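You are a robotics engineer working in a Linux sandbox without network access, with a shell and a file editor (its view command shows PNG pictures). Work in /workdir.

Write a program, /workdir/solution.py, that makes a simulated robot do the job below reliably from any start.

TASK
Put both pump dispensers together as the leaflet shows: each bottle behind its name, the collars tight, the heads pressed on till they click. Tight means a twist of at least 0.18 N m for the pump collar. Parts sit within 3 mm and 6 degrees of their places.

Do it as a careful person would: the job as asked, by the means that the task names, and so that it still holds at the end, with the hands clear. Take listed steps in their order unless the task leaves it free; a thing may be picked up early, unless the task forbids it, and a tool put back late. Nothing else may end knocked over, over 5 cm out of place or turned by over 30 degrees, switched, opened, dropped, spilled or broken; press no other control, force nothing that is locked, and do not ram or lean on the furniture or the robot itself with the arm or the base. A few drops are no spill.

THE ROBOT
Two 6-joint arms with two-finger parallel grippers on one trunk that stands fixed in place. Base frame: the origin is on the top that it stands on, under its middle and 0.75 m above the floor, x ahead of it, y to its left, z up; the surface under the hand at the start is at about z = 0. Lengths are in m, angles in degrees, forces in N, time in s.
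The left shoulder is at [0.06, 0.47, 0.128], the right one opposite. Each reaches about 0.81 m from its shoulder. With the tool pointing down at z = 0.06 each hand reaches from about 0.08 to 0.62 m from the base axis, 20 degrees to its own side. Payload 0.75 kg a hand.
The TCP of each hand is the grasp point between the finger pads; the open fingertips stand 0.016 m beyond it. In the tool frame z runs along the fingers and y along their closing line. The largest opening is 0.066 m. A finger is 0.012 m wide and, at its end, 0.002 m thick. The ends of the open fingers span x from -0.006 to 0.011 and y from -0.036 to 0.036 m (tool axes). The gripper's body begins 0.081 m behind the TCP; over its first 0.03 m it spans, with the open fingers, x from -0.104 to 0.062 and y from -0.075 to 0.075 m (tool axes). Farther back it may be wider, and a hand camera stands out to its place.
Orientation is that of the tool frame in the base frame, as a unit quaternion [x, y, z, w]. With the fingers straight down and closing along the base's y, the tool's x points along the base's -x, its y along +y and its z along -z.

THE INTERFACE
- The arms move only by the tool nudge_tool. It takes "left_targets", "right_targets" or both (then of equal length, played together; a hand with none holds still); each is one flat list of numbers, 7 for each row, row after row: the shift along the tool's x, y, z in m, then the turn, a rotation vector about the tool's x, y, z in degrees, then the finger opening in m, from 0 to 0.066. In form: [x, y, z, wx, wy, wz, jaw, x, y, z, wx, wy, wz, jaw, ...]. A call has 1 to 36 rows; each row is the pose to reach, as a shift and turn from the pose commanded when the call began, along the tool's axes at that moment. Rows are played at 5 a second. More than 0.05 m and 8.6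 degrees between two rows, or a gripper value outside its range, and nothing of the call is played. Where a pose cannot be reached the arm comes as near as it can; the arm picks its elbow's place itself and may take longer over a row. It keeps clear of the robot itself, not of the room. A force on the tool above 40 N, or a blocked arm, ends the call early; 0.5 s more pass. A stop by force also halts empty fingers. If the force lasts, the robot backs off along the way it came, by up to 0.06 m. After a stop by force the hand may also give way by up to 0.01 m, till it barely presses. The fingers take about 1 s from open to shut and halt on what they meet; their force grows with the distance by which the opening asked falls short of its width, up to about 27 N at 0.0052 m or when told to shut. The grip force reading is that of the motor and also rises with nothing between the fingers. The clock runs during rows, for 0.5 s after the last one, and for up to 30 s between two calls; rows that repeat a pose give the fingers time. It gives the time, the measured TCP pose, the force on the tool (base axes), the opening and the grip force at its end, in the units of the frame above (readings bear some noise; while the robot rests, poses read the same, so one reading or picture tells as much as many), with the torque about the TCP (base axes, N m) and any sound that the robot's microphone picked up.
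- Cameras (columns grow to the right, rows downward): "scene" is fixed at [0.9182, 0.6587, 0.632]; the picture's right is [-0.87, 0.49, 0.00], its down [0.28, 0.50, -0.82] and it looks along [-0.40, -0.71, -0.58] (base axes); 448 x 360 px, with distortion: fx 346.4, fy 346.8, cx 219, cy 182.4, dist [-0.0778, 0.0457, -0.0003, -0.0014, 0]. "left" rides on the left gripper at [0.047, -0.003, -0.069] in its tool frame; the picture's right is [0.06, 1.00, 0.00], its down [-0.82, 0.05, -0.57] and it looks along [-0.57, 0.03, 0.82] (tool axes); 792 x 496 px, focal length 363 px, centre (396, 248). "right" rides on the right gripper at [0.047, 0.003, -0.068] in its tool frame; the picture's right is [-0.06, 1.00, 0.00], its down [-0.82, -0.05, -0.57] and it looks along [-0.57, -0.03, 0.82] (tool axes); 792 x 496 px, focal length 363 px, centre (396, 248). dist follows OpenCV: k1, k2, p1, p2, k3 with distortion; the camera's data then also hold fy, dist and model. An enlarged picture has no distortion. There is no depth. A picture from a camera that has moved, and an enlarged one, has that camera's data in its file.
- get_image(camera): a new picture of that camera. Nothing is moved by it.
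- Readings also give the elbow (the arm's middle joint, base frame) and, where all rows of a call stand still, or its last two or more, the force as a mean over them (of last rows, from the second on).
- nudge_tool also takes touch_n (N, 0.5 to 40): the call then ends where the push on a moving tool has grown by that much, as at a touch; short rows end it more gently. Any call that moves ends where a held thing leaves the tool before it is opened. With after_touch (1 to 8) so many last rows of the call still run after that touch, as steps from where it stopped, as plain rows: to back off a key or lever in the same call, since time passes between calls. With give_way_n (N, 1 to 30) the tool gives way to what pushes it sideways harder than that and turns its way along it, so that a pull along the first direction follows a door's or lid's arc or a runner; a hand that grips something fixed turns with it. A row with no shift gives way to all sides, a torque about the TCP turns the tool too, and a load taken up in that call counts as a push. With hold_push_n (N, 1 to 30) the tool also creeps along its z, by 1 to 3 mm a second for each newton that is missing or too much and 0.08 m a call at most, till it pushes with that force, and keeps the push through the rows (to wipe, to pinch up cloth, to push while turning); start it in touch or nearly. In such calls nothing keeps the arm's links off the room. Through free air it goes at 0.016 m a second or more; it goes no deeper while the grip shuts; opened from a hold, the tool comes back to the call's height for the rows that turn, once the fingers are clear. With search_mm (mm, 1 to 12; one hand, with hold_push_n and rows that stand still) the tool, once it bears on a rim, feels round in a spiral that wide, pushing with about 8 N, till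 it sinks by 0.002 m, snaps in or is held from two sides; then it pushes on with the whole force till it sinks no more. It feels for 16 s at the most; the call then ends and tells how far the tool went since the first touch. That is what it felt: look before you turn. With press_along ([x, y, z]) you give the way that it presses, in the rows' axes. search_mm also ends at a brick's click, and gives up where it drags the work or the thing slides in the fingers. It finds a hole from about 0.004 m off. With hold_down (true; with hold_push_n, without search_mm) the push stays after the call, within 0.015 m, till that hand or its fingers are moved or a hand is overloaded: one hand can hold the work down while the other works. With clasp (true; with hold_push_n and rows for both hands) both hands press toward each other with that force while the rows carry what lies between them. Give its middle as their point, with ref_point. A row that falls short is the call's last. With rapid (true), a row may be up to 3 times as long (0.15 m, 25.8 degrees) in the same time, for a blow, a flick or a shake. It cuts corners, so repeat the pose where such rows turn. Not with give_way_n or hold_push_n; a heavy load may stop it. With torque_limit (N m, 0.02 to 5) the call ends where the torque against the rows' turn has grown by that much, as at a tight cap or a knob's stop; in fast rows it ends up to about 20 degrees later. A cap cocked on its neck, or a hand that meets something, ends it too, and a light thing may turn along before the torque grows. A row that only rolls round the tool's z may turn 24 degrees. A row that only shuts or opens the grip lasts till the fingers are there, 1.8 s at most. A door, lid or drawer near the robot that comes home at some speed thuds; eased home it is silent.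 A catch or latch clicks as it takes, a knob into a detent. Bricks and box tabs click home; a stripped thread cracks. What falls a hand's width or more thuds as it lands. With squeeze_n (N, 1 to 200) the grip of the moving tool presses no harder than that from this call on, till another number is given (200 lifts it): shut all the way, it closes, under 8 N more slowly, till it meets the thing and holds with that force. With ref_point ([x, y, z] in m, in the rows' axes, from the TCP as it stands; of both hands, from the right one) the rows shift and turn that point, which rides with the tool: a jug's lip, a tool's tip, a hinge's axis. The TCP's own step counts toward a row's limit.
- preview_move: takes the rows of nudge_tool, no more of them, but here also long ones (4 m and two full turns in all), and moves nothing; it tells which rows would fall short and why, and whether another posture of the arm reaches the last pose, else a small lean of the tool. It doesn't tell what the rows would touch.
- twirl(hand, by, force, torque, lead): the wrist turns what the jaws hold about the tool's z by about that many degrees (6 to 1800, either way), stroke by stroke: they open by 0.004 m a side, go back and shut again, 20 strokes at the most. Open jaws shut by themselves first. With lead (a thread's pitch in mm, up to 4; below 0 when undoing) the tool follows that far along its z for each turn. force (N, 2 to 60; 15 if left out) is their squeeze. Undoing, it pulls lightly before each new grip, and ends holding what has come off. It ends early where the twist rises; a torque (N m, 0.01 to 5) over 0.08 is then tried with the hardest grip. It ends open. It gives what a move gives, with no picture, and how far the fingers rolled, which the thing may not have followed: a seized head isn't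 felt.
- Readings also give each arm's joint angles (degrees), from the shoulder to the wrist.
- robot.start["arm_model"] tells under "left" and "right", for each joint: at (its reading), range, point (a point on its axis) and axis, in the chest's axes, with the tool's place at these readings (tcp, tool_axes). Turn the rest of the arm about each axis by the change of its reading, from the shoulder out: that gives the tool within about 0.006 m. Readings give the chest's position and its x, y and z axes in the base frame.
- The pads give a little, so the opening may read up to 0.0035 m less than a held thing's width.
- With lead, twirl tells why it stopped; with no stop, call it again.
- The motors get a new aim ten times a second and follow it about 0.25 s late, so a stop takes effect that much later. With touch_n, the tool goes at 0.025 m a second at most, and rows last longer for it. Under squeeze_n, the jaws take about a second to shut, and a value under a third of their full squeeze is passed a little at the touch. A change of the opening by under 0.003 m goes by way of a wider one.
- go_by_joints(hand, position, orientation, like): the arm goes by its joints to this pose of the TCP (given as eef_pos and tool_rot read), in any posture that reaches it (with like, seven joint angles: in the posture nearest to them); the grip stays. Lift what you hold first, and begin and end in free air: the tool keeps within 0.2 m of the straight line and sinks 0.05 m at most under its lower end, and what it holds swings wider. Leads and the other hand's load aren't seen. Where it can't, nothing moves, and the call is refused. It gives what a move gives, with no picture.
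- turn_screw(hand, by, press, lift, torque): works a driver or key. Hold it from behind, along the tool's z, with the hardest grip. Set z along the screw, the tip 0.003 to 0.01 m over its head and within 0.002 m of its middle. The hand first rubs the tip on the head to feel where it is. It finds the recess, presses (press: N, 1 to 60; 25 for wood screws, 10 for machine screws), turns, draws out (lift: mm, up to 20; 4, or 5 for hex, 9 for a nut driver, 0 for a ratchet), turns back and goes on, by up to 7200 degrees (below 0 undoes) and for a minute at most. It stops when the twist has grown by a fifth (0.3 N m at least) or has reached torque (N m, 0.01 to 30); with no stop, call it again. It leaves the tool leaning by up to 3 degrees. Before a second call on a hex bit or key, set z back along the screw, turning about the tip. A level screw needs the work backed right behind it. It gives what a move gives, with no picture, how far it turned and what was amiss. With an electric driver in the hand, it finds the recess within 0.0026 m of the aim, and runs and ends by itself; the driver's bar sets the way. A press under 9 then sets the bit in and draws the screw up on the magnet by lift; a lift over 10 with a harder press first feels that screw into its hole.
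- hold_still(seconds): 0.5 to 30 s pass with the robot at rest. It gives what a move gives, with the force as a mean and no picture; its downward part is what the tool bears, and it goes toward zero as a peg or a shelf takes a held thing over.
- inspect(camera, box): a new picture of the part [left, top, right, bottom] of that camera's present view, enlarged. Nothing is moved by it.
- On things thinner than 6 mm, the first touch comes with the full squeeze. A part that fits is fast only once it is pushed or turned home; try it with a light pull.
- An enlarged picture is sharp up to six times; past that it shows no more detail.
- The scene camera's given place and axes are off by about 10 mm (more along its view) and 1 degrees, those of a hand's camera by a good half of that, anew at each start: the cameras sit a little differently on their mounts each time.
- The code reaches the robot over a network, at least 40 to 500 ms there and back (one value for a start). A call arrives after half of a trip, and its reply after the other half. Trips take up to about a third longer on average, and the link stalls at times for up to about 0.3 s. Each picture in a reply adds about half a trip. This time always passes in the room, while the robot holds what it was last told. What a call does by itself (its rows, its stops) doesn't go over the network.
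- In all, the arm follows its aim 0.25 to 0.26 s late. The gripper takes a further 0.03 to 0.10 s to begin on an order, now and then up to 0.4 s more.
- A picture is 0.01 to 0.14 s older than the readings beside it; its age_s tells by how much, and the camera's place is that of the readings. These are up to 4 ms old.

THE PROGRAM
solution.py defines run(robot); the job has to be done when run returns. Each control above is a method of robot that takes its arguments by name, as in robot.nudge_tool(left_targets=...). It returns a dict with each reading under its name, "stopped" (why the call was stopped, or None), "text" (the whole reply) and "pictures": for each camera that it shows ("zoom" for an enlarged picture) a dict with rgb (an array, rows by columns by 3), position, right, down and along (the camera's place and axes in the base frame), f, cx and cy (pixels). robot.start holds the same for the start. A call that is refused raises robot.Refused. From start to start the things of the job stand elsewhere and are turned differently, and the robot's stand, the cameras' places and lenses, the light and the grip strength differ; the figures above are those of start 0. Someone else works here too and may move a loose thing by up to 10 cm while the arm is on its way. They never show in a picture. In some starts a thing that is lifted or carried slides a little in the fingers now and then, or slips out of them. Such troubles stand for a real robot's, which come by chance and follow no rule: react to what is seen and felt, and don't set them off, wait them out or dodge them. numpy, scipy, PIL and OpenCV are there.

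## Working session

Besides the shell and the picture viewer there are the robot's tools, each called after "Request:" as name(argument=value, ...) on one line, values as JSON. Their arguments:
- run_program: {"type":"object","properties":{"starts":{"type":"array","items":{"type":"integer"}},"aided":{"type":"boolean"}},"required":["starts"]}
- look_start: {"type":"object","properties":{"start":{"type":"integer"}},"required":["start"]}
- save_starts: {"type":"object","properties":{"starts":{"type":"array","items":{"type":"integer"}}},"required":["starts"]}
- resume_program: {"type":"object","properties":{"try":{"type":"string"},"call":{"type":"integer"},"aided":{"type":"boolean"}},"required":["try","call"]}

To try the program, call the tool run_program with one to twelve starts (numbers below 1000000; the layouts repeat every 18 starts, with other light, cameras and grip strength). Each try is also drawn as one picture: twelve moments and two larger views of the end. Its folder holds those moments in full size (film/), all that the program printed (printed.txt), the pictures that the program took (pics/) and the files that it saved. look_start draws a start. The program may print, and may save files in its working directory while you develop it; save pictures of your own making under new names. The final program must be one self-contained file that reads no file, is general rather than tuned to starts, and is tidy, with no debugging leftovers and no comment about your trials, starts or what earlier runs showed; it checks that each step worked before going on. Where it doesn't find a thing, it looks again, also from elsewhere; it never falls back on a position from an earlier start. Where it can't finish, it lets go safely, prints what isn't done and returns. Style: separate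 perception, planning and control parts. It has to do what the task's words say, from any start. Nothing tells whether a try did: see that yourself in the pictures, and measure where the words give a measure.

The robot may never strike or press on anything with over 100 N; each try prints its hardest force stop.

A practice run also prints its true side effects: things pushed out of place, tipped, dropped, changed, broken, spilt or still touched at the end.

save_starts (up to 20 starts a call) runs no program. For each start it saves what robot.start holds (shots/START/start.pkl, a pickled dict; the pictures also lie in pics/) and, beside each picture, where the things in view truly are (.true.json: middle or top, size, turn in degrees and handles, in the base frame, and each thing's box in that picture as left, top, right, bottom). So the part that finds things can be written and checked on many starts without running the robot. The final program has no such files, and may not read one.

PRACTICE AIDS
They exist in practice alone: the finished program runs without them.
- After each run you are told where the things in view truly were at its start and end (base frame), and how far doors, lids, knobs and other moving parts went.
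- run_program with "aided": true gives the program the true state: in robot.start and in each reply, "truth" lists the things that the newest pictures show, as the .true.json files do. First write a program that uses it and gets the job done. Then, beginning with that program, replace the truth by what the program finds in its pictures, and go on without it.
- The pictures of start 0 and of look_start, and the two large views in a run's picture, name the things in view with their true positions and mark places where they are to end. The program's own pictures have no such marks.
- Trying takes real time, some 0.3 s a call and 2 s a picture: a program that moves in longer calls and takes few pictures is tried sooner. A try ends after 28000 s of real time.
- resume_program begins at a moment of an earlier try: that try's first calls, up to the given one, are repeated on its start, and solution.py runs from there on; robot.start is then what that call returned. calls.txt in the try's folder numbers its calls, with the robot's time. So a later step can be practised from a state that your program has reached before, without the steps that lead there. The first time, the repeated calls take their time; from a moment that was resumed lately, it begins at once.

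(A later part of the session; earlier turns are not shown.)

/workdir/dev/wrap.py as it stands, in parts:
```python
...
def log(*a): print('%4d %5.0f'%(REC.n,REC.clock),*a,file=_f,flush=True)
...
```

```bash
cd /workdir/dev && cat > rep2.py <<'E'
import sys,re
for k in sys.argv[2:]:
    print(k); out=''
    for l in open(f'/workdir/runs/{sys.argv[1]}_start{k[:-1]}/log.txt'):
        w=l.split()
        if 'MID' in l or 'HELD' in l:
            v=[float(x) for x in re.findall(r'-?\d+\.\d*',l.split('TRUE')[0])]; t=re.search(r'z(\d+)\.\.\d+ y-?\d+ l(\d+)',l)
            out+=' %s(%.1f %.1f z%.1f|%.1f %.1f) p%s'%(w[2][0],v[0],v[1],v[2],v[4],-v[3],t[2] if t else '?')
        elif 'REPORT' in l and w[4] not in('late','wait'):
            if w[3][0]==k[-1]: print('  ',w[4].ljust(12),out,'-> (%s %s z%s|%s %.1f) p%s'%(w[5],w[6],w[7],w[9],-float(w[8]),w[11][:-2]))
            out=''
E
python3 rep2.py 021 33r 39r 39l 40r 52r 40l 50r
```

```text
33r
   stayS         M(-2.0 -0.1 z0.3|-5.2 0.0) p4 H(-2.0 -0.0 z0.5|-2.8 -0.0) p2 -> (2.8 0.2 z0.2|5.5 0.9) p
   plain         H(-0.2 -0.1 z-0.3|-0.1 0.3) p2 -> (3.0 0.2 z0.3|5.3 0.9) p
   twistS        M(-1.5 -1.5 z-0.4|-4.1 0.3) p3 H(-0.9 -0.7 z0.2|-2.0 0.3) p2 -> (3.0 0.2 z0.0|5.5 2.0) p
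   liftS         M(1.2 0.2 z-0.2|-3.3 0.1) p1 H(0.2 0.3 z0.6|-0.7 0.2) p0 -> (2.3 -0.2 z0.5|4.2 0.9) p
   tip           M(-0.0 0.3 z0.1|-2.8 -0.1) p1 H(0.2 -0.2 z0.1|-0.7 0.1) p1 -> (2.8 0.1 z0.5|5.0 0.7) p
   mirrorstayS   M(-3.3 0.0 z0.3|-9.2 0.1) p8 H(-2.1 -0.8 z0.6|-5.0 -0.1) p5 -> (2.8 0.2 z0.0|6.5 1.2) p
   mirror        M(-3.1 0.3 z0.6|-9.3 -0.0) p7 H(-0.9 -0.2 z0.5|-2.0 0.2) p1 -> (1.2 -0.4 z0.5|2.4 -0.1) p
   mirrorpress   M(-3.4 -1.2 z0.6|-8.7 0.1) p7 H(-1.6 -0.7 z0.5|-2.0 0.1) p2 -> (1.5 -0.1 z0.3|3.3 0.9) p
39r
   plain         H(0.4 -0.1 z-0.2|-0.0 0.0) p2 -> (1.7 2.0 z0.1|3.4 3.2) p
   twistS        M(-2.9 -0.5 z-0.3|-4.0 -0.0) p6 H(-1.5 -0.4 z0.2|-1.9 0.1) p4 -> (1.5 1.3 z0.1|5.0 3.1) p
   mirrorstay    M(-2.7 0.7 z0.5|-8.9 0.2) p7 H(-2.2 0.4 z0.3|-5.2 0.1) p5 -> (1.5 2.2 z-0.3|3.5 2.8) p
   liftS         M(-0.2 0.9 z-0.1|-2.8 -0.0) p3 H(-0.4 0.2 z0.2|-0.9 0.3) p2 -> (1.5 1.8 z0.3|4.0 2.8) p
   tip           M(0.5 0.3 z-0.1|-3.1 0.2) p2 H(0.2 -0.2 z0.3|-1.2 0.2) p1 -> (1.8 1.2 z0.1|2.9 2.5) p
   mirrorS       M(-3.7 0.1 z0.7|-9.0 0.1) p8 H(0.3 0.1 z0.5|-2.3 -0.1) p1 -> (1.6 1.5 z0.5|3.0 2.8) p
   mirrorpress   M(-4.3 -1.3 z0.4|-9.0 0.5) p9 H(-1.5 -0.3 z0.3|-2.2 0.3) p4 -> (1.1 0.8 z0.5|5.1 2.2) p
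   stayS         M(-2.1 -0.2 z0.2|-5.2 -0.0) p4 H(-1.5 -0.1 z0.0|-3.3 -0.3) p3 -> (1.9 1.7 z-0.1|3.3 3.3) p
39l
   liftS         M(-0.4 0.7 z0.6|-3.1 -0.3) p1 H(-0.2 -0.2 z0.0|-1.2 0.1) p2 -> (1.7 0.9 z0.6|2.5 1.8) p
   mirror        M(-3.4 0.9 z1.0|-9.0 -0.1) p6 H(-1.3 1.5 z0.9|-2.0 -0.3) p1 -> (1.2 1.3 z0.8|2.5 -0.2) p
   mirrorstay    M(-3.0 -0.0 z1.1|-8.8 -0.1) p6 H(-2.1 0.3 z1.2|-5.0 -0.2) p3 -> (1.0 1.1 z0.9|1.6 1.3) p
   plain         H(0.2 0.0 z0.8|0.5 -0.2) p3 -> (1.3 1.7 z1.5|2.7 2.0) p
   twistS        M(-1.9 1.4 z0.3|-3.8 -0.3) p2 H(-1.5 0.9 z1.0|-2.1 0.0) p0 -> (1.7 1.7 z1.0|4.0 1.1) p
   mirrorpress   M(-3.9 2.4 z1.2|-9.1 -0.2) p7 H(-1.5 2.0 z1.0|-2.0 -0.3) p2 -> (2.2 2.4 z0.7|5.9 0.6) p
   stayS         M(-1.5 0.7 z0.8|-5.0 -0.4) p2 H(-1.7 -0.5 z1.1|-2.5 -0.2) p1 -> (1.3 1.6 z0.9|3.2 1.4) p
   tip           M(-0.6 0.2 z0.7|-2.7 -0.4) p0 H(-0.1 1.3 z1.0|-0.9 -0.1) p2 -> (2.3 1.7 z1.0|5.2 0.8) p
40r
   twistS        M(-2.3 -1.4 z-0.4|-4.6 0.4) p5 H(-0.6 -1.0 z-0.3|-2.3 -0.1) p2 -> (2.9 -1.1 z0.1|5.4 -0.9) p
   liftS         M(-0.8 -0.6 z0.1|-3.1 0.3) p1 H(-0.1 0.4 z0.4|-1.2 0.3) p1 -> (2.5 -0.2 z0.7|2.9 -0.2) p
   plain         H(0.3 -0.3 z0.1|0.1 0.2) p2 -> (2.9 0.2 z0.8|5.0 1.4) p
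   mirrorpressS  M(-3.3 -0.8 z0.4|-9.2 0.4) p8 H(-1.8 -1.3 z0.3|-2.0 -0.1) p4 -> (2.9 0.1 z0.1|8.0 2.5) p
   mirrorstayS   M(-3.9 -0.5 z0.7|-9.3 0.1) p9 H(-2.3 -1.1 z0.5|-5.3 0.0) p5 -> (3.1 -0.1 z0.0|6.6 2.0) p
   stay          M(-2.4 -0.8 z0.4|-5.2 0.2) p5 H(-1.3 -0.1 z0.3|-3.1 -0.2) p3 -> (2.2 0.0 z0.4|3.4 0.8) p
   tipS          M(-0.6 0.3 z0.2|-2.8 0.0) p1 H(-0.3 -0.8 z0.5|-0.8 0.0) p1 -> (2.9 -0.2 z0.6|5.7 1.0) p
   mirror        M(-3.6 -0.1 z1.1|-9.1 -0.0) p8 H(-1.7 -1.1 z0.6|-2.1 -0.1) p3 -> (3.0 0.1 z0.3|7.0 2.0) p
52r
   twistS        M(-1.8 0.0 z0.1|-3.9 0.1) p3 H(-1.4 -0.5 z0.3|-2.0 0.0) p1 -> (3.1 1.9 z0.3|6.6 4.5) p
   mirrorstay    M(-3.0 0.3 z0.9|-9.0 -0.2) p6 H(-1.9 0.1 z1.0|-5.2 -0.2) p3 -> (0.4 0.2 z0.8|0.4 1.0) p
   tip           M(-0.4 0.5 z0.7|-3.0 0.1) p2 H(0.1 -0.1 z0.7|-1.0 0.1) p2 -> (2.6 1.9 z0.8|4.6 4.5) p
   mirrorpressS  M(-2.4 -0.8 z0.9|-9.0 0.1) p5 H(-1.3 -1.2 z0.8|-2.3 0.1) p1 -> (3.0 1.5 z0.7|7.0 5.4) p
   mirrorS       M(-2.5 0.5 z0.9|-9.4 -0.1) p6 H(-0.1 0.2 z0.6|-2.1 -0.1) p1 -> (2.8 1.6 z0.9|5.6 3.7) p
   stay          M(-1.6 0.4 z1.0|-5.0 -0.2) p2 H(-1.9 0.2 z0.8|-2.6 -0.5) p1 -> (2.3 1.9 z0.7|4.7 3.3) p
   plain         H(0.4 0.2 z-0.1|-0.1 0.0) p3 -> (3.1 1.5 z0.2|5.9 2.7) p
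   lift          M(0.4 1.1 z-0.1|-3.4 0.1) p2 H(-0.3 0.1 z0.0|-1.2 0.1) p2 -> (0.3 0.3 z0.3|0.6 0.2) p
40l
   tipS          M(-0.1 -0.4 z-0.2|-3.1 0.2) p1 H(-0.3 -0.1 z-0.0|-1.1 0.2) p0 -> (-0.2 -0.0 z0.4|-0.9 0.7) p
   mirrorS       M(-3.9 0.1 z-0.1|-9.1 0.5) p8 H(-1.5 0.6 z0.0|-2.0 0.2) p2 -> (-1.1 0.2 z0.9|-1.7 0.4) p
   twistS        M(-1.5 -0.7 z0.5|-4.2 -0.3) p3 H(-0.9 -0.8 z-0.2|-1.8 -0.3) p2 -> (-1.1 -0.7 z0.5|-2.0 -0.2) p
   mirrorstayS   M(-4.3 -0.6 z-0.3|-9.3 -0.3) p9 H(-2.8 -0.6 z0.4|-5.6 0.6) p5 -> (-0.3 0.2 z0.1|-1.4 0.7) p
   mirrorpressS  M(-4.1 1.6 z-0.5|-9.2 0.1) p9 H(-2.3 1.2 z-0.0|-2.0 0.0) p4 -> (-1.6 0.1 z0.9|-1.0 -0.2) p
   lift          M(-0.8 0.5 z-0.4|-2.9 -0.4) p2 H(-0.7 -0.3 z-0.3|-0.6 -0.5) p1 -> (-0.5 -0.6 z0.5|-0.7 0.6) p
   stay          M(-2.1 -0.7 z0.1|-5.4 0.5) p4 H(-2.2 -0.3 z-0.1|-2.3 -0.3) p2 -> (0.2 -0.7 z0.9|-1.0 -0.3) p
   plainS        H(-0.1 0.4 z-0.8|0.0 -0.6) p1 -> (0.5 0.0 z0.4|-0.3 -0.0) p
50r
   twist         M(-2.3 -1.3 z-0.6|-4.0 0.2) p5 H(-1.3 -0.8 z-0.7|-2.1 -0.0) p4 -> (-1.0 -0.7 z-0.1|-0.9 0.7) p
   plain         H(0.0 -0.0 z-0.0|0.0 -0.1) p1 -> (1.6 -0.9 z0.6|3.0 -1.3) p
   liftS         M(-0.4 -0.2 z0.5|-3.2 0.1) p2 H(-0.4 -0.2 z0.4|-1.2 -0.1) p2 -> (-0.8 -1.2 z1.1|-0.9 -0.3) p
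   tipS          M(-0.9 -0.8 z0.5|-3.0 -0.0) p1 H(-0.3 -0.6 z0.2|-1.0 0.1) p1 -> (-0.0 -1.2 z0.8|-0.9 -0.3) p
   mirror        M(-4.0 -0.1 z0.9|-9.1 0.2) p8 H(-0.8 -0.6 z0.2|-2.0 0.1) p1 -> (-1.3 -0.7 z1.2|-1.9 -0.1) p
   mirrorstayS   M(-4.1 -0.4 z0.1|-8.9 -0.0) p9 H(-2.7 -1.2 z-0.1|-5.2 0.1) p6 -> (-0.7 -0.2 z0.4|-1.5 0.6) p
   stay          M(-2.9 -1.4 z0.1|-4.9 0.2) p5 H(-1.5 0.2 z0.8|-2.9 -0.3) p3 -> (-0.7 -0.2 z0.5|-1.4 0.7) p
   mirrorpress   M(-3.9 -2.1 z0.4|-8.7 0.2) p8 H(-1.7 -0.7 z-0.4|-2.0 -0.0) p4 -> (-1.4 -0.6 z0.6|-0.4 0.5) p
```

```bash
cd /workdir/dev && awk '$1>=37 && $1<=100' ../runs/021_start33/log.txt | grep -v search_holder | cut -c1-170; grep -B11 -A1 "collar does not go in" ../runs/021_start44/log.txt ../runs/021_start49/log.txt -h | grep -v see_holder| cut -c1-170
```

```text
  41    75 plan_slide right [-29.1 -45.8  29. ] tilt 56 w 7 share 1.0 from (624.0 -45.3 0.0 y5.9 l0.0) to (445.0 -5.0 0.0 y0.0 l0.0) 
  43    81 locate see_holder holder (624.9 -33.1 0.4 y6.0 l1.4) sc 0.47 n 462 TRUE(614 -45 z0..38 y6 l0) 
  43    81 TROUBLE the holder has moved
  52   104 plan_slide right [-29.1 -45.8  29. ] tilt 56 w 7 share 1.0 from (624.0 -45.0 0.0 y5.9 l0.0) to (445.0 -5.0 0.0 y0.0 l0.0) 
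  54   109 locate see_holder holder (625.1 -34.3 0.5 y6.0 l1.3) sc 0.47 n 463 TRUE(614 -45 z0..38 y6 l0) 
  54   109 TROUBLE the holder has moved
  63   132 plan_slide right [-29.1 -45.8  29. ] tilt 56 w 7 share 1.0 from (623.9 -44.9 0.0 y5.9 l0.0) to (445.0 -5.0 0.0 y0.0 l0.0) 
  65   138 locate see_holder holder (626.4 -39.9 0.6 y5.5 l1.2) sc 0.47 n 458 TRUE(614 -45 z0..38 y6 l0) 
  65   138 TROUBLE the holder has moved
  74   160 plan_slide right [-29.1 -45.8  29. ] tilt 56 w 7 share 1.0 from (623.9 -44.9 0.0 y5.9 l0.0) to (445.0 -5.0 0.0 y0.0 l0.0) 
  76   166 locate see_holder holder (626.1 -33.2 -0.9 y5.6 l0.3) sc 0.48 n 455 TRUE(614 -45 z0..38 y6 l0) 
  76   166 TROUBLE the holder has moved
  85   188 plan_slide left [-29.1  45.8  29. ] tilt 56 w 7 share 1.0 from (623.9 -45.0 0.0 y5.9 l0.0) to (445.0 -5.0 0.0 y0.0 l0.0) 
  87   193 locate see_holder holder (615.0 -45.0 0.5 y5.9 l0.1) sc 0.83 n 343 TRUE(614 -45 z0..38 y6 l0) 
  89   197 settle grip_holder 1  [ 0.44  1.29 -1.48 -0.53  0.97  0.53]
  92   206    push [-4.84  1.27  0.  ] miss [ 2.77  0.8  -1.44  0.49 -0.91  0.03] lag6 -0.48 F [14.  -4.  -0.3] T [-0.16 -0.07  0.38] gap 6.9
  92   206 drag [ 2.77  0.8  -1.44  0.49 -0.91  0.03] 
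  96   211 locate see_holder holder (442.6 -6.2 0.8 y1.2 l0.2) sc 0.86 n 370 TRUE(442 -5 z0..38 y1 l0) 
 100   220 locate see_holder holder (452.1 -6.0 1.4 y1.2 l0.2) sc 0.79 n 485 TRUE(442 -5 z0..38 y1 l0) 
 100   220 locate name_contrast holder (452.0 -6.0 1.4 y1.2 l0.2) sc 0.80 n 365 TRUE(442 -5 z0..38 y1 l0) 
 100   220 name_contrast (180, array([ 1.21, -0.14, -1.06], dtype=float32)) 
 342   581 see_held held collar [450.6 -54.8 z164.7 y24.8 l0.2] sc 0.67 n 143 TRUE(449 -54 z165..193 y-155 l1) at [ 1.87 -0.03 12.27] gap 39.6 
 342   581 match_fitted guide barrel [446.6 -54.6 z22.7 y-5.5 l0.8] sc 0.22 n 83 TRUE(443 -55 z22..129 y-149 l0) 
 342   581 settle line_up 0  [-0.95  0.75  0.51  0.17  0.15 -0.35]
 344   584 see_held held collar [450.0 -54.2 z139.7 y24.6 l0.2] sc 0.71 n 143 TRUE(448 -53 z140..168 y-155 l1) at [ 1.88 -0.03 12.25] gap 39.6 
 344   584 match_fitted guide barrel [449.0 -52.1 z22.9 y-6.2 l0.4] sc 0.35 n 68 TRUE(443 -55 z22..129 y-149 l0) 
 348   590 settle line_up 4  [-0.42 -0.4   0.1  -0.74 -0.17 -0.47]
 350   595    push [-0.  -0.  -1.5] miss [-1.23 -1.59 -5.68 -0.73  0.56  0.07] lag6 -0.12 F [4.6 3.8 7.9] T [-0.09  0.08  0.02] gap 39.6
 351   598    push [-0.  -0.  -1.5] miss [-0.15 -0.71 -5.66 -0.65  0.45 -0.  ] lag6 -0.23 F [7.3 7.3 5.1] T [-0.09  0.08  0.04] gap 39.6
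 351   598 lower 25 False [-0.29 -0.91 -5.67 -0.65  0.45 -0.  ] 
 352   599 TROUBLE the collar does not go in
 356   608 see_held held collar [448.2 -51.1 z181.6 y23.9 l0.3] sc 0.68 n 143 TRUE(447 -50 z182..210 y-156 l0) at [ 1.92 -0.   12.24] gap 39.6 
--
 321   502 see_held held collar [454.6 -50.1 z166.5 y30.1 l0.2] sc 0.62 n 143 TRUE(448 -49 z166..195 y-150 l1) at [ 2.55 -0.03 12.82] gap 39.0 
 321   502 match_fitted guide barrel [453.3 -51.3 z22.3 y0.3 l0.9] sc 0.60 n 132 TRUE(447 -50 z22..129 y-150 l0) 
 321   502 settle line_up 0  [-0.71 -0.66 -0.88 -0.1   0.13  0.24]
 323   505 see_held held collar [454.0 -48.9 z143.0 y30.6 l0.1] sc 0.60 n 142 TRUE(448 -48 z142..171 y-150 l1) at [ 2.67 -0.02 12.67] gap 39.0 
 323   505 match_fitted guide barrel [454.5 -49.6 z23.3 y0.7 l2.1] sc 0.77 n 97 TRUE(447 -50 z22..129 y-150 l0) 
 328   511 settle line_up 5  [ 0.4  -0.54 -0.43  0.28 -0.24  0.09]
 330   515    push [-0.  -0.  -1.5] miss [-1.49 -1.56 -5.08 -0.44  0.6   0.08] lag6 0.03 F [6.3 5.4 6.1] T [-0.09  0.07 -0.01] gap 39.0
 331   518    push [-0.  -0.  -1.5] miss [ 0.48  0.01 -4.68 -0.38  0.72  0.06] lag6 0.13 F [6.8 5.4 4.2] T [-0.14  0.07 -0.08] gap 39.0
 331   518 lower 25 False [ 0.24 -0.11 -4.68 -0.38  0.72  0.06] 
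 332   520 TROUBLE the collar does not go in
 336   528 see_held held collar [452.6 -50.1 z183.8 y30.7 l0.1] sc 0.66 n 143 TRUE(446 -49 z183..212 y-149 l1) at [ 2.55 -0.04 12.82] gap 39.0 
```

```bash
cd /workdir/dev; wc -l src/*.py; cat src/a_geometry.py src/b_solids.py src/c_things.py
```

```text
  126 src/a_geometry.py
  219 src/b_solids.py
  177 src/c_things.py
  191 src/d_vision.py
   71 src/e_kinematics.py
  311 src/f_perception.py
  183 src/g_planning.py
  151 src/h_arm.py
  341 src/i_skills.py
  134 src/j_job.py
 1904 total
import copy
import itertools
from dataclasses import dataclass

import cv2
import numpy as np
from scipy.optimize import least_squares
from scipy.spatial import ConvexHull
from scipy.spatial.transform import Rotation


class Trouble(Exception):
    """A step did not work out."""


class Stopped(Trouble):
    """The robot ended a move early."""


class HolderMoved(Trouble):
    """The holder is not where it was."""


# --------------------------------------------------------------------------
# Geometry
# --------------------------------------------------------------------------

UP = np.array([0.0, 0.0, 1.0])


def unit(v):
    v = np.asarray(v, float)
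    return v / np.maximum(np.linalg.norm(v, axis=-1, keepdims=True), 1e-12)


def wrap(angle, period=360.0):
    return (angle + period / 2) % period - period / 2


def turn(rotvec):
    return cv2.Rodrigues(np.radians(np.asarray(rotvec, float)))[0]


def rotvec_of(matrix):
    return Rotation.from_matrix(matrix).as_rotvec(degrees=True)


def about_y(angle):
    return turn([0, angle, 0])


def about_z(angle):
    return turn([0, 0, angle])


def bearing(v):
    return float(np.degrees(np.arctan2(v[1], v[0])))


def level_length(v):
    return np.hypot(v[..., 0], v[..., 1])


def swing(a, b):
    """The shortest rotation that takes direction a to direction b."""
    axis = np.cross(unit(a), unit(b))
    return turn(unit(axis) * np.degrees(np.arctan2(np.linalg.norm(axis), unit(a) @ unit(b))))


def grid(*spans):
    """All combinations of symmetric ranges, each given as (half width, step)."""
    axes = [np.arange(-round(half / step), round(half / step) + 1) * step for half, step in spans]
    return np.stack(np.meshgrid(*axes, indexing="ij"), -1).reshape(-1, len(spans)).astype(float)


class Pose:
    """A rigid transform; `@` applies it to another pose or to points."""

    def __init__(self, p=(0, 0, 0), R=None):
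        self.p = np.array(p, float)
        self.R = np.eye(3) if R is None else np.array(R, float)

    def __matmul__(self, other):
        if isinstance(other, Pose):
            return Pose(self.R @ other.p + self.p, self.R @ other.R)
        return np.asarray(other, float) @ self.R.T + self.p

    def inverse(self):
        return Pose(-self.R.T @ self.p, self.R.T)

    def shifted(self, shift):
        return Pose(self.p + shift, self.R)

    def raised(self, height):
        return self.shifted(UP * height)

    def turned(self, angle):
        return Pose(self.p, about_z(angle) @ self.R)

    def swung(self, rotvec, pivot):
        """Turned by a rotation vector about a point."""
        return Pose(pivot, turn(rotvec)) @ self.shifted(-pivot)

    def stepped(self, step):
        """Shifted by step[:3] and turned about its own origin by the rotation vector step[3:]."""
        return Pose(self.p + step[:3], turn(step[3:]) @ self.R)

    def step_from(self, other):
        return np.concatenate([self.p - other.p, rotvec_of(self.R @ other.R.T)])

    def upright(self):
        return Pose(self.p, swing(self.R[:, 2], UP) @ self.R)

    def standing(self, height):
        """Upright, with its origin at that height."""
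        return Pose((*self.p[:2], height), about_z(self.yaw))

    @property
    def yaw(self):
        return bearing(self.upright().R[:, 0])

    @property
    def lean(self):
        return float(np.degrees(np.arccos(np.clip(self.R[2, 2], -1, 1))))


# --------------------------------------------------------------------------
# Solids: each tells its outline as seen from an eye, and what it hides
# --------------------------------------------------------------------------

SKIN = 0.12


def along(a, b, count):
    share = (np.arange(count)[:, None] + 0.5) / count
    return a + share * (b - a)


def samples_for(length, spacing):
    return int(round(round(length / 4) * 4 / spacing))


def outline_rows(points, tangents, normals):
    """Edge points with their tangents and normals; SKIN times the normal leads out of the solid."""
    rows = np.empty((len(points), 9))
    rows[:, :3], rows[:, 3:6], rows[:, 6:] = points, tangents, normals
    return rows


class Lathe:
    """A body turned about z. The profile runs counter-clockwise through (radius, height) corners;
    those that show as an edge have their rounding as a third entry."""

    def __init__(self, profile, at=(0, 0, 0)):
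        self.profile, self.at = profile, np.array(at, float)
        self.corners = np.array([c[:2] for c in profile], float)
        self.following = np.roll(self.corners, -1, 0)
        self.faces = unit((self.following - self.corners)[:, ::-1] * [1, -1])

    def ring(self, i, eye, spacing):
        r, z, rounding = self.profile[i]
        before, after = self.faces[i - 1], self.faces[i]
        angle = np.arctan2(eye[1], eye[0]) + along(0, 2 * np.pi, max(12, samples_for(2 * np.pi * r, spacing)))
        out = np.hstack([np.cos(angle), np.sin(angle), 0 * angle])
        sight = np.stack([out @ eye - r, np.full(len(out), eye[2] - z)], 1)
        middle, grazing = unit(before + after), unit(sight[:, ::-1] * [1, -1])
        against_background = (sight @ before) * (sight @ after) < 0
        normal = np.where(against_background[:, None], grazing * np.sign(grazing @ middle)[:, None], middle)
        inset = rounding * ((before + after) / (1 + before @ after) - normal)
        place, normal = np.array([r, z]) - inset, normal + inset / SKIN
        return outline_rows(self.at + place[:, :1] * out + place[:, 1:] * UP, out[:, [1, 0, 2]] * [-1, 1, 0],
                            normal[:, :1] * out + normal[:, 1:] * UP)

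    def flanks(self, i, eye, spacing):
        (r, z), (r2, z2), (nr, nz) = self.corners[i], self.following[i], self.faces[i]
        cosine = (r - nz / nr * (eye[2] - z)) / max(np.hypot(eye[0], eye[1]), 1e-6)
        for side in (-1, 1) if abs(cosine) < 0.95 else ():
            angle = np.arctan2(eye[1], eye[0]) + side * np.arccos(cosine)
            out = np.array([np.cos(angle), np.sin(angle), 0])
            a, b = self.at + r * out + z * UP, self.at + r2 * out + z2 * UP
            yield outline_rows(along(a, b, max(2, samples_for(z2 - z, spacing))), unit(b - a), nr * out + nz * UP)

    def outline(self, eye, spacing):
        rows = []
        for i, corner in enumerate(self.profile):
            if len(corner) == 3:
                rows.append(self.ring(i, eye - self.at, spacing))
            if self.faces[i, 0] > 0.3 and self.following[i, 1] - corner[1] > 2.5:
                rows.extend(self.flanks(i, eye - self.at, spacing))
        return np.vstack(rows)

    def hides(self, points, eye):
        p, d = points - self.at, eye - points + 1e-9
        (r, z), (r2, z2) = self.corners.T, self.following.T
        pp, pd, dd = ((a[:, :2] * b[:, :2]).sum(1, keepdims=True) for a, b in ((p, p), (p, d), (d, d)))
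        flat = np.abs(z2 - z) < 1e-6
        t = (z - p[:, 2:]) / d[:, 2:]
        square = pp + 2 * t * pd + t * t * dd
        hit = flat & (t > 0) & (t < 1) & ((square - r * r) * (square - r2 * r2) < 0)
        slope = (r2 - r) / np.where(flat, 1, z2 - z)
        r0, dr = r + slope * (p[:, 2:] - z), slope * d[:, 2:]
        a, b = dd - dr ** 2 + 1e-12, pd - r0 * dr
        root = b * b - a * (pp - r0 ** 2)
        for sign in (-1, 1):
            t = (-b + sign * np.sqrt(np.abs(root))) / a
            height = p[:, 2:] + t * d[:, 2:]
            hit |= (root > 0) & (t > 0) & (t < 1) & ((height - z) * (height - z2) < 0)
        return hit.any(1)


class Block:
    """A box that only hides things; its edges, where they count, are given as Lines."""

    def __init__(self, low, high):
        self.low, self.high = np.minimum(low, high), np.maximum(low, high)

    def outline(self, eye, spacing):
        return np.zeros((0, 9))

    def hides(self, points, eye):
        d = eye - points + 1e-9
        a, b = (self.low - points) / d, (self.high - points) / d
        return np.maximum(np.minimum(a, b).max(1), 0) < np.minimum(np.maximum(a, b).min(1), 1)


class Lines:
    """Straight edges, each as (one end, other end, outward direction)."""

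    def __init__(self, lines):
        self.lines = np.array(lines, float)

    def outline(self, eye, spacing):
        return np.vstack([
            outline_rows(along(a, b, max(2, samples_for(np.linalg.norm(b - a), spacing))), unit(b - a), unit(out))
            for a, b, out in self.lines])

    def hides(self, points, eye):
        return np.zeros(len(points), bool)


class Print(Lines):
    """Lines on a flat face; they do not show when that is seen edge on."""

    def outline(self, eye, spacing):
        rows = super().outline(eye, spacing)
        return rows[(unit(eye - rows[:, :3]) * rows[:, 6:]).sum(1) > 0.2]


class Rods(Lines):
    """Rounded edges of a given radius, each as (one end of its axis, other end, outward direction)."""

    def __init__(self, lines, radius):
        super().__init__(lines)
        self.radius = radius

    def outline(self, eye, spacing):
        rows = super().outline(eye, spacing)
        rims = tube_outline(rows[:, :3], rows[:, 3:6], self.radius, eye)
        return rims[(rims[:, 6:] * np.tile(rows[:, 6:], (2, 1))).sum(1) > 0.7]


def tube_outline(axis, tangents, radius, eye):
    sight = eye - axis
    sight -= tangents * (sight * tangents).sum(1, keepdims=True)
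    sine = np.minimum(radius / np.linalg.norm(sight, axis=1, keepdims=True), 1)
    across = np.cross(tangents, unit(sight)) * np.sqrt(1 - sine ** 2)
    normals = [unit(sight) * sine + side * across for side in (-1, 1)]
    return np.vstack([outline_rows(axis + radius * n, tangents, n) for n in normals])


class Sphere:
    def __init__(self, radius, at):
        self.radius, self.at = radius, np.array(at, float)

    def outline(self, eye, spacing):
        sight = eye - self.at
        sine = self.radius / np.linalg.norm(sight)
        angle = along(0, 2 * np.pi, max(12, samples_for(2 * np.pi * self.radius, spacing)))
        first = unit(np.cross(sight, [1e-3, 0, 1]))
        out = np.cos(angle) * first + np.sin(angle) * np.cross(unit(sight), first)
        normals = out * np.sqrt(1 - sine ** 2) + unit(sight) * sine
        return outline_rows(self.at + self.radius * normals, np.cross(unit(sight), out), normals)

    def hides(self, points, eye):
        d, to = unit(eye - points), self.at - points
        ahead = (d * to).sum(1)
        return (ahead > 0) & ((to * to).sum(1) - ahead ** 2 < self.radius ** 2)


class Coil:
    """A wire wound about z; `rise` lists (turns, height) along it."""

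    def __init__(self, radius, wire, rise):
        self.radius, self.wire, self.rise = radius, wire, np.array(rise, float)

    def centre_line(self, turns):
        angle = 2 * np.pi * turns
        return np.stack([self.radius * np.cos(angle), self.radius * np.sin(angle), np.interp(turns, *self.rise.T)], 1)

    def outline(self, eye, spacing):
        turns = along(self.rise[0, 0], self.rise[-1, 0], int(150 / spacing))[:, 0]
        axis = self.centre_line(turns)
        return tube_outline(axis, unit(self.centre_line(turns + 1e-4) - axis), self.wire, eye)

    def hides(self, points, eye):
        axis = self.centre_line(np.linspace(self.rise[0, 0], self.rise[-1, 0], 360))
        d = unit(eye - points)
        ahead = d @ axis.T - (d * points).sum(1)[:, None]
        square = (points ** 2).sum(1)[:, None] - 2 * points @ axis.T + (axis ** 2).sum(1)
        return ((ahead > 2) & (square - ahead ** 2 < self.wire ** 2)).any(1)


class Shape:
    """Solids in one frame, with the spacing of the points that stand for their edges."""

    def __init__(self, solids, spacing):
        self.solids, self.spacing = list(solids), spacing

    def hides(self, points, eye):
        return np.any([solid.hides(points, eye) for solid in self.solids], axis=0)

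    def outline(self, eye, spacing):
        return np.vstack([solid.outline(eye, spacing) for solid in self.solids])

    def edges(self, eye):
        """Points and tangents of the edges that can be seen from the eye."""
        rows = self.outline(eye, self.spacing)
        rows = rows[~self.hides(rows[:, :3] + SKIN * rows[:, 6:], eye)]
        return rows[:, :3], rows[:, 3:6]


class Placed:
    """A shape at a pose, as one solid of a larger shape."""

    def __init__(self, shape, pose):
        self.shape, self.pose, self.back = shape, pose, pose.inverse()

    def outline(self, eye, spacing):
        rows = self.shape.outline(self.back @ eye, spacing)
        return outline_rows(self.pose @ rows[:, :3], rows[:, 3:6] @ self.back.R, rows[:, 6:] @ self.back.R)

    def hides(self, points, eye):
        return self.shape.hides(self.back @ points, self.back @ eye)


# --------------------------------------------------------------------------
# The things of the kit. Each has its origin in the middle of its foot.
# --------------------------------------------------------------------------

SIDES = {"right": -1, "left": 1}
SIGNS = list(itertools.product((-1, 1), repeat=2))
TRAY_TOP, TRAY_LOW, TRAY_HIGH = 8.0, (-52.2, -51.9), (262.3, 152.1)
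POCKET_Y, POCKET_IN, POCKET_LIP, POCKET_OUT, POCKET_FLOOR, POCKET_TOP = 45.8, 25.5, 27.6, 32.7, 12.0, 38.0


def rectangle(x0, x1, y0, y1, z, out=1.0, up=1.0, trim=0.0):
    """The four level edges of a rectangle, as Lines and Rods take them."""
    y0, y1 = sorted((y0, y1))
    return ([((x0 + trim, y, z), (x1 - trim, y, z), (0, way * out, up)) for y, way in ((y0, -1), (y1, 1))]
            + [((x, y0 + trim, z), (x, y1 - trim, z), (way * out, 0, up)) for x, way in ((x0, -1), (x1, 1))])


def column(radius, low, high, at=(0, 0, 0)):
    """Points on the side of an upright cylinder."""
    angles = np.linspace(0, 2 * np.pi, max(6, int(radius)), endpoint=False)
    return np.array([(radius * np.cos(a), radius * np.sin(a), z)
                     for a in angles for z in np.linspace(low, high, 2 + int((high - low) / 12))]) + at


@dataclass(eq=False)
class Kind:
    name: str
    shape: Shape
    bulk: np.ndarray    # points on its surface, to keep the hand clear of it
    home: tuple         # where its foot is on the tray: ahead of the bottle, inward, up
    width: float        # across the place where it is gripped
    grip: float         # height of that place
    seat: float         # height of its foot over the bottle's foot when it is in place
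    entry: float        # height over its seat at which it enters its narrow fit
    release: float      # height over its seat down to which the hand brings it
    period: float = 0   # the turn after which it fits again; 0 if it is round

    @property
    def height(self):
        return self.bulk[:, 2].max()


BOTTLE_LABEL = Shape([Print([((25.25, -18, z), (25.25, 18, z), (1, 0, 0)) for z in (43.5, 65.5)]
                            + [((25.25, y, 43.5), (25.25, y, 65.5), (1, 0, 0)) for y in (-18, 18)])], 1.7)
BOTTLE = Kind(
    "bottle",
    Shape([Lathe([(14.35, 88), (16.5, 88), (16.5, 104, 0.7), (14.35, 104, 0.7)]),
           Rods([((17.9 * a, 17.9 * b, 4), (17.9 * a, 17.9 * b, 72), (a, b, 0)) for a, b in SIGNS], 6.8),
           Rods(rectangle(-22, 22, -22, 22, 76.2, up=0.6, trim=4), 3),
           Block((-25, -18, 0), (25, 18, 76)), Block((-18, -25, 0), (18, 25, 76)), Block((-22, -22, 0), (22, 22, 78))]
          + [Placed(BOTTLE_LABEL, Pose(R=about_z(angle))) for angle in (0, 90, 180, 270)], 1.7),
    np.vstack([column(30, 0, 80), column(16.5, 88, 104)]),
    home=(0, 0, 0), width=33, grip=97, seat=0, entry=26, release=0.5, period=90)
SEAL = Kind(
    "seal",
    Shape([Lathe([(10.85, 0), (11.5, 0), (12.65, 0.45, 0), (12.65, 5.65), (16.1, 5.65, 0.8), (16.1, 10, 0.8),
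                  (11.8, 10, 0), (10.85, 8.9, 0)])], 1.5),
    column(16.1, 0, 10), home=(-10, 100, 0), width=32, grip=9.3, seat=98.3, entry=6, release=0.5)
BARREL = Kind(
    "barrel",
    Shape([Lathe([(7.95, 60), (10.5, 60), (10.5, 97.9), (16.1, 97.9, 0.7), (16.1, 107, 0.7), (9.9, 107, 0),
                  (7.95, 104.9, 0)])], 1.5),
    np.vstack([column(4, 0, 50), column(10.5, 50, 90), column(16.1, 98, 107)]),
    home=(85, 0, 0), width=32, grip=104, seat=10.4, entry=52, release=0.5)
BALL = Kind(
    "ball", Shape([Sphere(5.9, (0, 0, 5.9))], 0.8),
    column(5.9, 0, 11.8), home=(60, 100, 13), width=12, grip=5.6, seat=67, entry=50.5, release=51.5)
SPRING = Kind(
    "spring", Shape([Coil(6.62, 0.78, [(0.25, 0.82), (0.547, 0.82), (5.95, 24.26), (6.25, 24.26)])], 1.2),
    column(7.4, 0, 25), home=(135, 100, 0), width=15, grip=19, seat=79.5, entry=38, release=26.5)
PISTON = Kind(
    "piston",
    Shape([Lathe([(0, 0), (7.66, 0, 0), (7.66, 10.36, 0), (5.35, 10.36), (5.35, 35.4, 0), (3.93, 35.4),
                  (3.93, 42.36, 0), (2.5, 44, 0), (0, 44)])], 1.0),
    np.vstack([column(7.7, 0, 10), column(5.4, 20, 44)]),
    home=(155, 0, 0), width=10.7, grip=29, seat=105, entry=12.5, release=1)
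COLLAR = Kind(
    "collar", Shape([Lathe([(6.6, 0), (20.3, 0, 0.6), (20.3, 28, 0.6), (6.6, 28, 0)])], 1.5),
    column(20.4, 0, 28), home=(216.8, 100, 0), width=41, grip=19, seat=93, entry=32, release=9)
HEAD = Kind(
    "head",
    Shape([Lathe([(0, 0), (12.17, 0, 0.4), (12.17, 19.8, 0), (10.42, 22, 0), (0, 22)]),
           Rods([((12, 3.23 * a, 16 + 1.9 * b), (42.9, 3.23 * a, 16 + 1.9 * b), (0, a, b)) for a, b in SIGNS]
                + [((42.9, -3, 16 + 1.9 * b), (42.9, 3, 16 + 1.9 * b), (1, 0, b)) for b in (-1, 1)], 1),
           Block((0, -3.8, 13.5), (43.5, 3.8, 18.5))], 1.2),
    np.vstack([column(12.2, 0, 22)] + [column(4.2, 13, 19, (x, 0, 0)) for x in (20, 30, 40)]),
    home=(213, 0, 0), width=24.4, grip=14, seat=140, entry=9, release=5, period=360)
KINDS = (BOTTLE, SEAL, BARREL, BALL, SPRING, PISTON, COLLAR, HEAD)
HIDDEN = (BALL, SPRING)
GUIDES = {SEAL: BOTTLE, BARREL: SEAL, BALL: BARREL, SPRING: BARREL, PISTON: BARREL, COLLAR: BARREL, HEAD: COLLAR}
STANDS = {BARREL: (11.05, 15.2, 74), BALL: (2, 5.55, 13.9), PISTON: (8.55, 12.3, 8.2)}


def home_on_tray(kind, inward):
    return Pose(np.multiply(kind.home, (1, inward, 1)))


def tray_shape(inward):
    """The bare tray, whose origin is on its top, under the bottle."""
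    solids = [Rods(rectangle(TRAY_LOW[0], TRAY_HIGH[0], TRAY_LOW[1] * inward, TRAY_HIGH[1] * inward, -2.85), 2.85)]
    for kind, (bore, radius, height) in STANDS.items():
        solids.append(Lathe([(bore, 0), (radius, 0), (radius, height, 0.4), (bore, height, 0.4)],
                            home_on_tray(kind, inward).p * (1, 1, 0)))
    return Shape(solids, 3.0)


def stand_bulk(kind, inward):
    _, radius, height = STANDS[kind]
    return column(radius, 0, height, home_on_tray(kind, inward).p * (1, 1, 0))


def holder_shape():
    """The holder, with its pockets along y and its labels toward x."""
    inner, lip, out = POCKET_IN, POCKET_LIP, POCKET_OUT
    solids = [Rods(rectangle(-37.4, 37.4, -84.9, 84.9, 7.9), 5.1), Block((-41, -88.5, 0), (41, 88.5, 7))]
    for y in (-POCKET_Y, POCKET_Y):
        solids.append(Lines(rectangle(-out, out, y - out, y + out, POCKET_TOP)
                            + rectangle(-inner, inner, y - inner, y + inner, POCKET_TOP - 2, -1, 0.3, 1)
                            + rectangle(-lip, lip, y - lip, y + lip, POCKET_TOP, -0.3, 1, 3)
                            + [((a * out, y + b * out, 13), (a * out, y + b * out, 36), (a, b, 0)) for a, b in SIGNS]))
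        for way in (-1, 1):
            solids += [Block((way * (inner + 1), y - out, 0), (way * out, y + out, POCKET_TOP - 1)),
                       Block((-out, y + way * (inner + 1), 0), (out, y + way * out, POCKET_TOP - 1))]
    return Shape(solids, 4.0)


HOLDER = holder_shape()
HOLDER_BULK = np.vstack([grid((32, 8), (32, 8), (0, 1)) + (0, y, POCKET_TOP) for y in (-POCKET_Y, POCKET_Y)]
                        + [grid((40, 20), (90, 15), (0, 1)) + UP * POCKET_FLOOR])
NAME_PLATE = grid((0, 1), (22, 2), (5, 1)) + (POCKET_OUT, 0, 24.5)


class Assembly:
    """The holder with what each hand has put into it so far, in the holder's frame."""

    def __init__(self):
        self.pockets = {side: Pose((0, way * POCKET_Y, POCKET_FLOOR)) for side, way in SIDES.items()}
        self.fitted = {side: [] for side in SIDES}

    def assign(self, facing, crossed):
        """Notes which way the names face, and whether the right hand's name is the second of them."""
        for side, way in SIDES.items():
            self.pockets[side] = Pose(R=about_z(facing)) @ Pose((0, (-way if crossed else way) * POCKET_Y, POCKET_FLOOR))

    def seat(self, side, kind):
        return self.pockets[side].raised(kind.seat)

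    def top(self, side):
        """How high a dispenser has grown, over its pocket's floor."""
        return max([POCKET_TOP - POCKET_FLOOR] + [kind.seat + kind.height for kind in self.fitted[side]])

    def parts(self):
        return [(side, kind) for side, kinds in self.fitted.items() for kind in kinds if kind not in HIDDEN]

    def shape(self, without=None):
        return Shape([HOLDER] + [Placed(kind.shape, self.seat(side, kind))
                                 for side, kind in self.parts() if (side, kind) != without], 3.0)

    def bulk(self):
        return np.vstack([HOLDER_BULK] + [self.seat(side, kind) @ kind.bulk for side, kind in self.parts()])


def finger_edges(gap):
    """The sharp edges of both fingers, in the tool's frame."""
    y = gap / 2 - 0.1
    lines = np.array([((8.51, y + 2.91, 13.87), (15.71, y + 18.75, -22.13), (1, 1, 0)),
                      ((8.11, y, 15.87), (-1.73, y, 15.98), (0, -1, 1)),
                      ((-1.73, y, 15.98), (-23.87, y + 6.24, -44.02), (-1, -1, 0))])
    return Shape([Lines(np.vstack([lines, lines * (1, -1, 1)]))], 1.5)


def finger_corners(gap, way):
    corners = np.array([(8.2, 2, 16), (8.2, 0, 16), (-1.7, 0, 16), (-1.7, 2, 16), (19.2, 26.2, -39), (19.2, 6, -39),
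                        (-32.8, 8.8, -69), (-32.8, 40, -69), (10, 47, -60)])
    return (corners + (0, gap / 2, 0)) * (1, way, 1)
```

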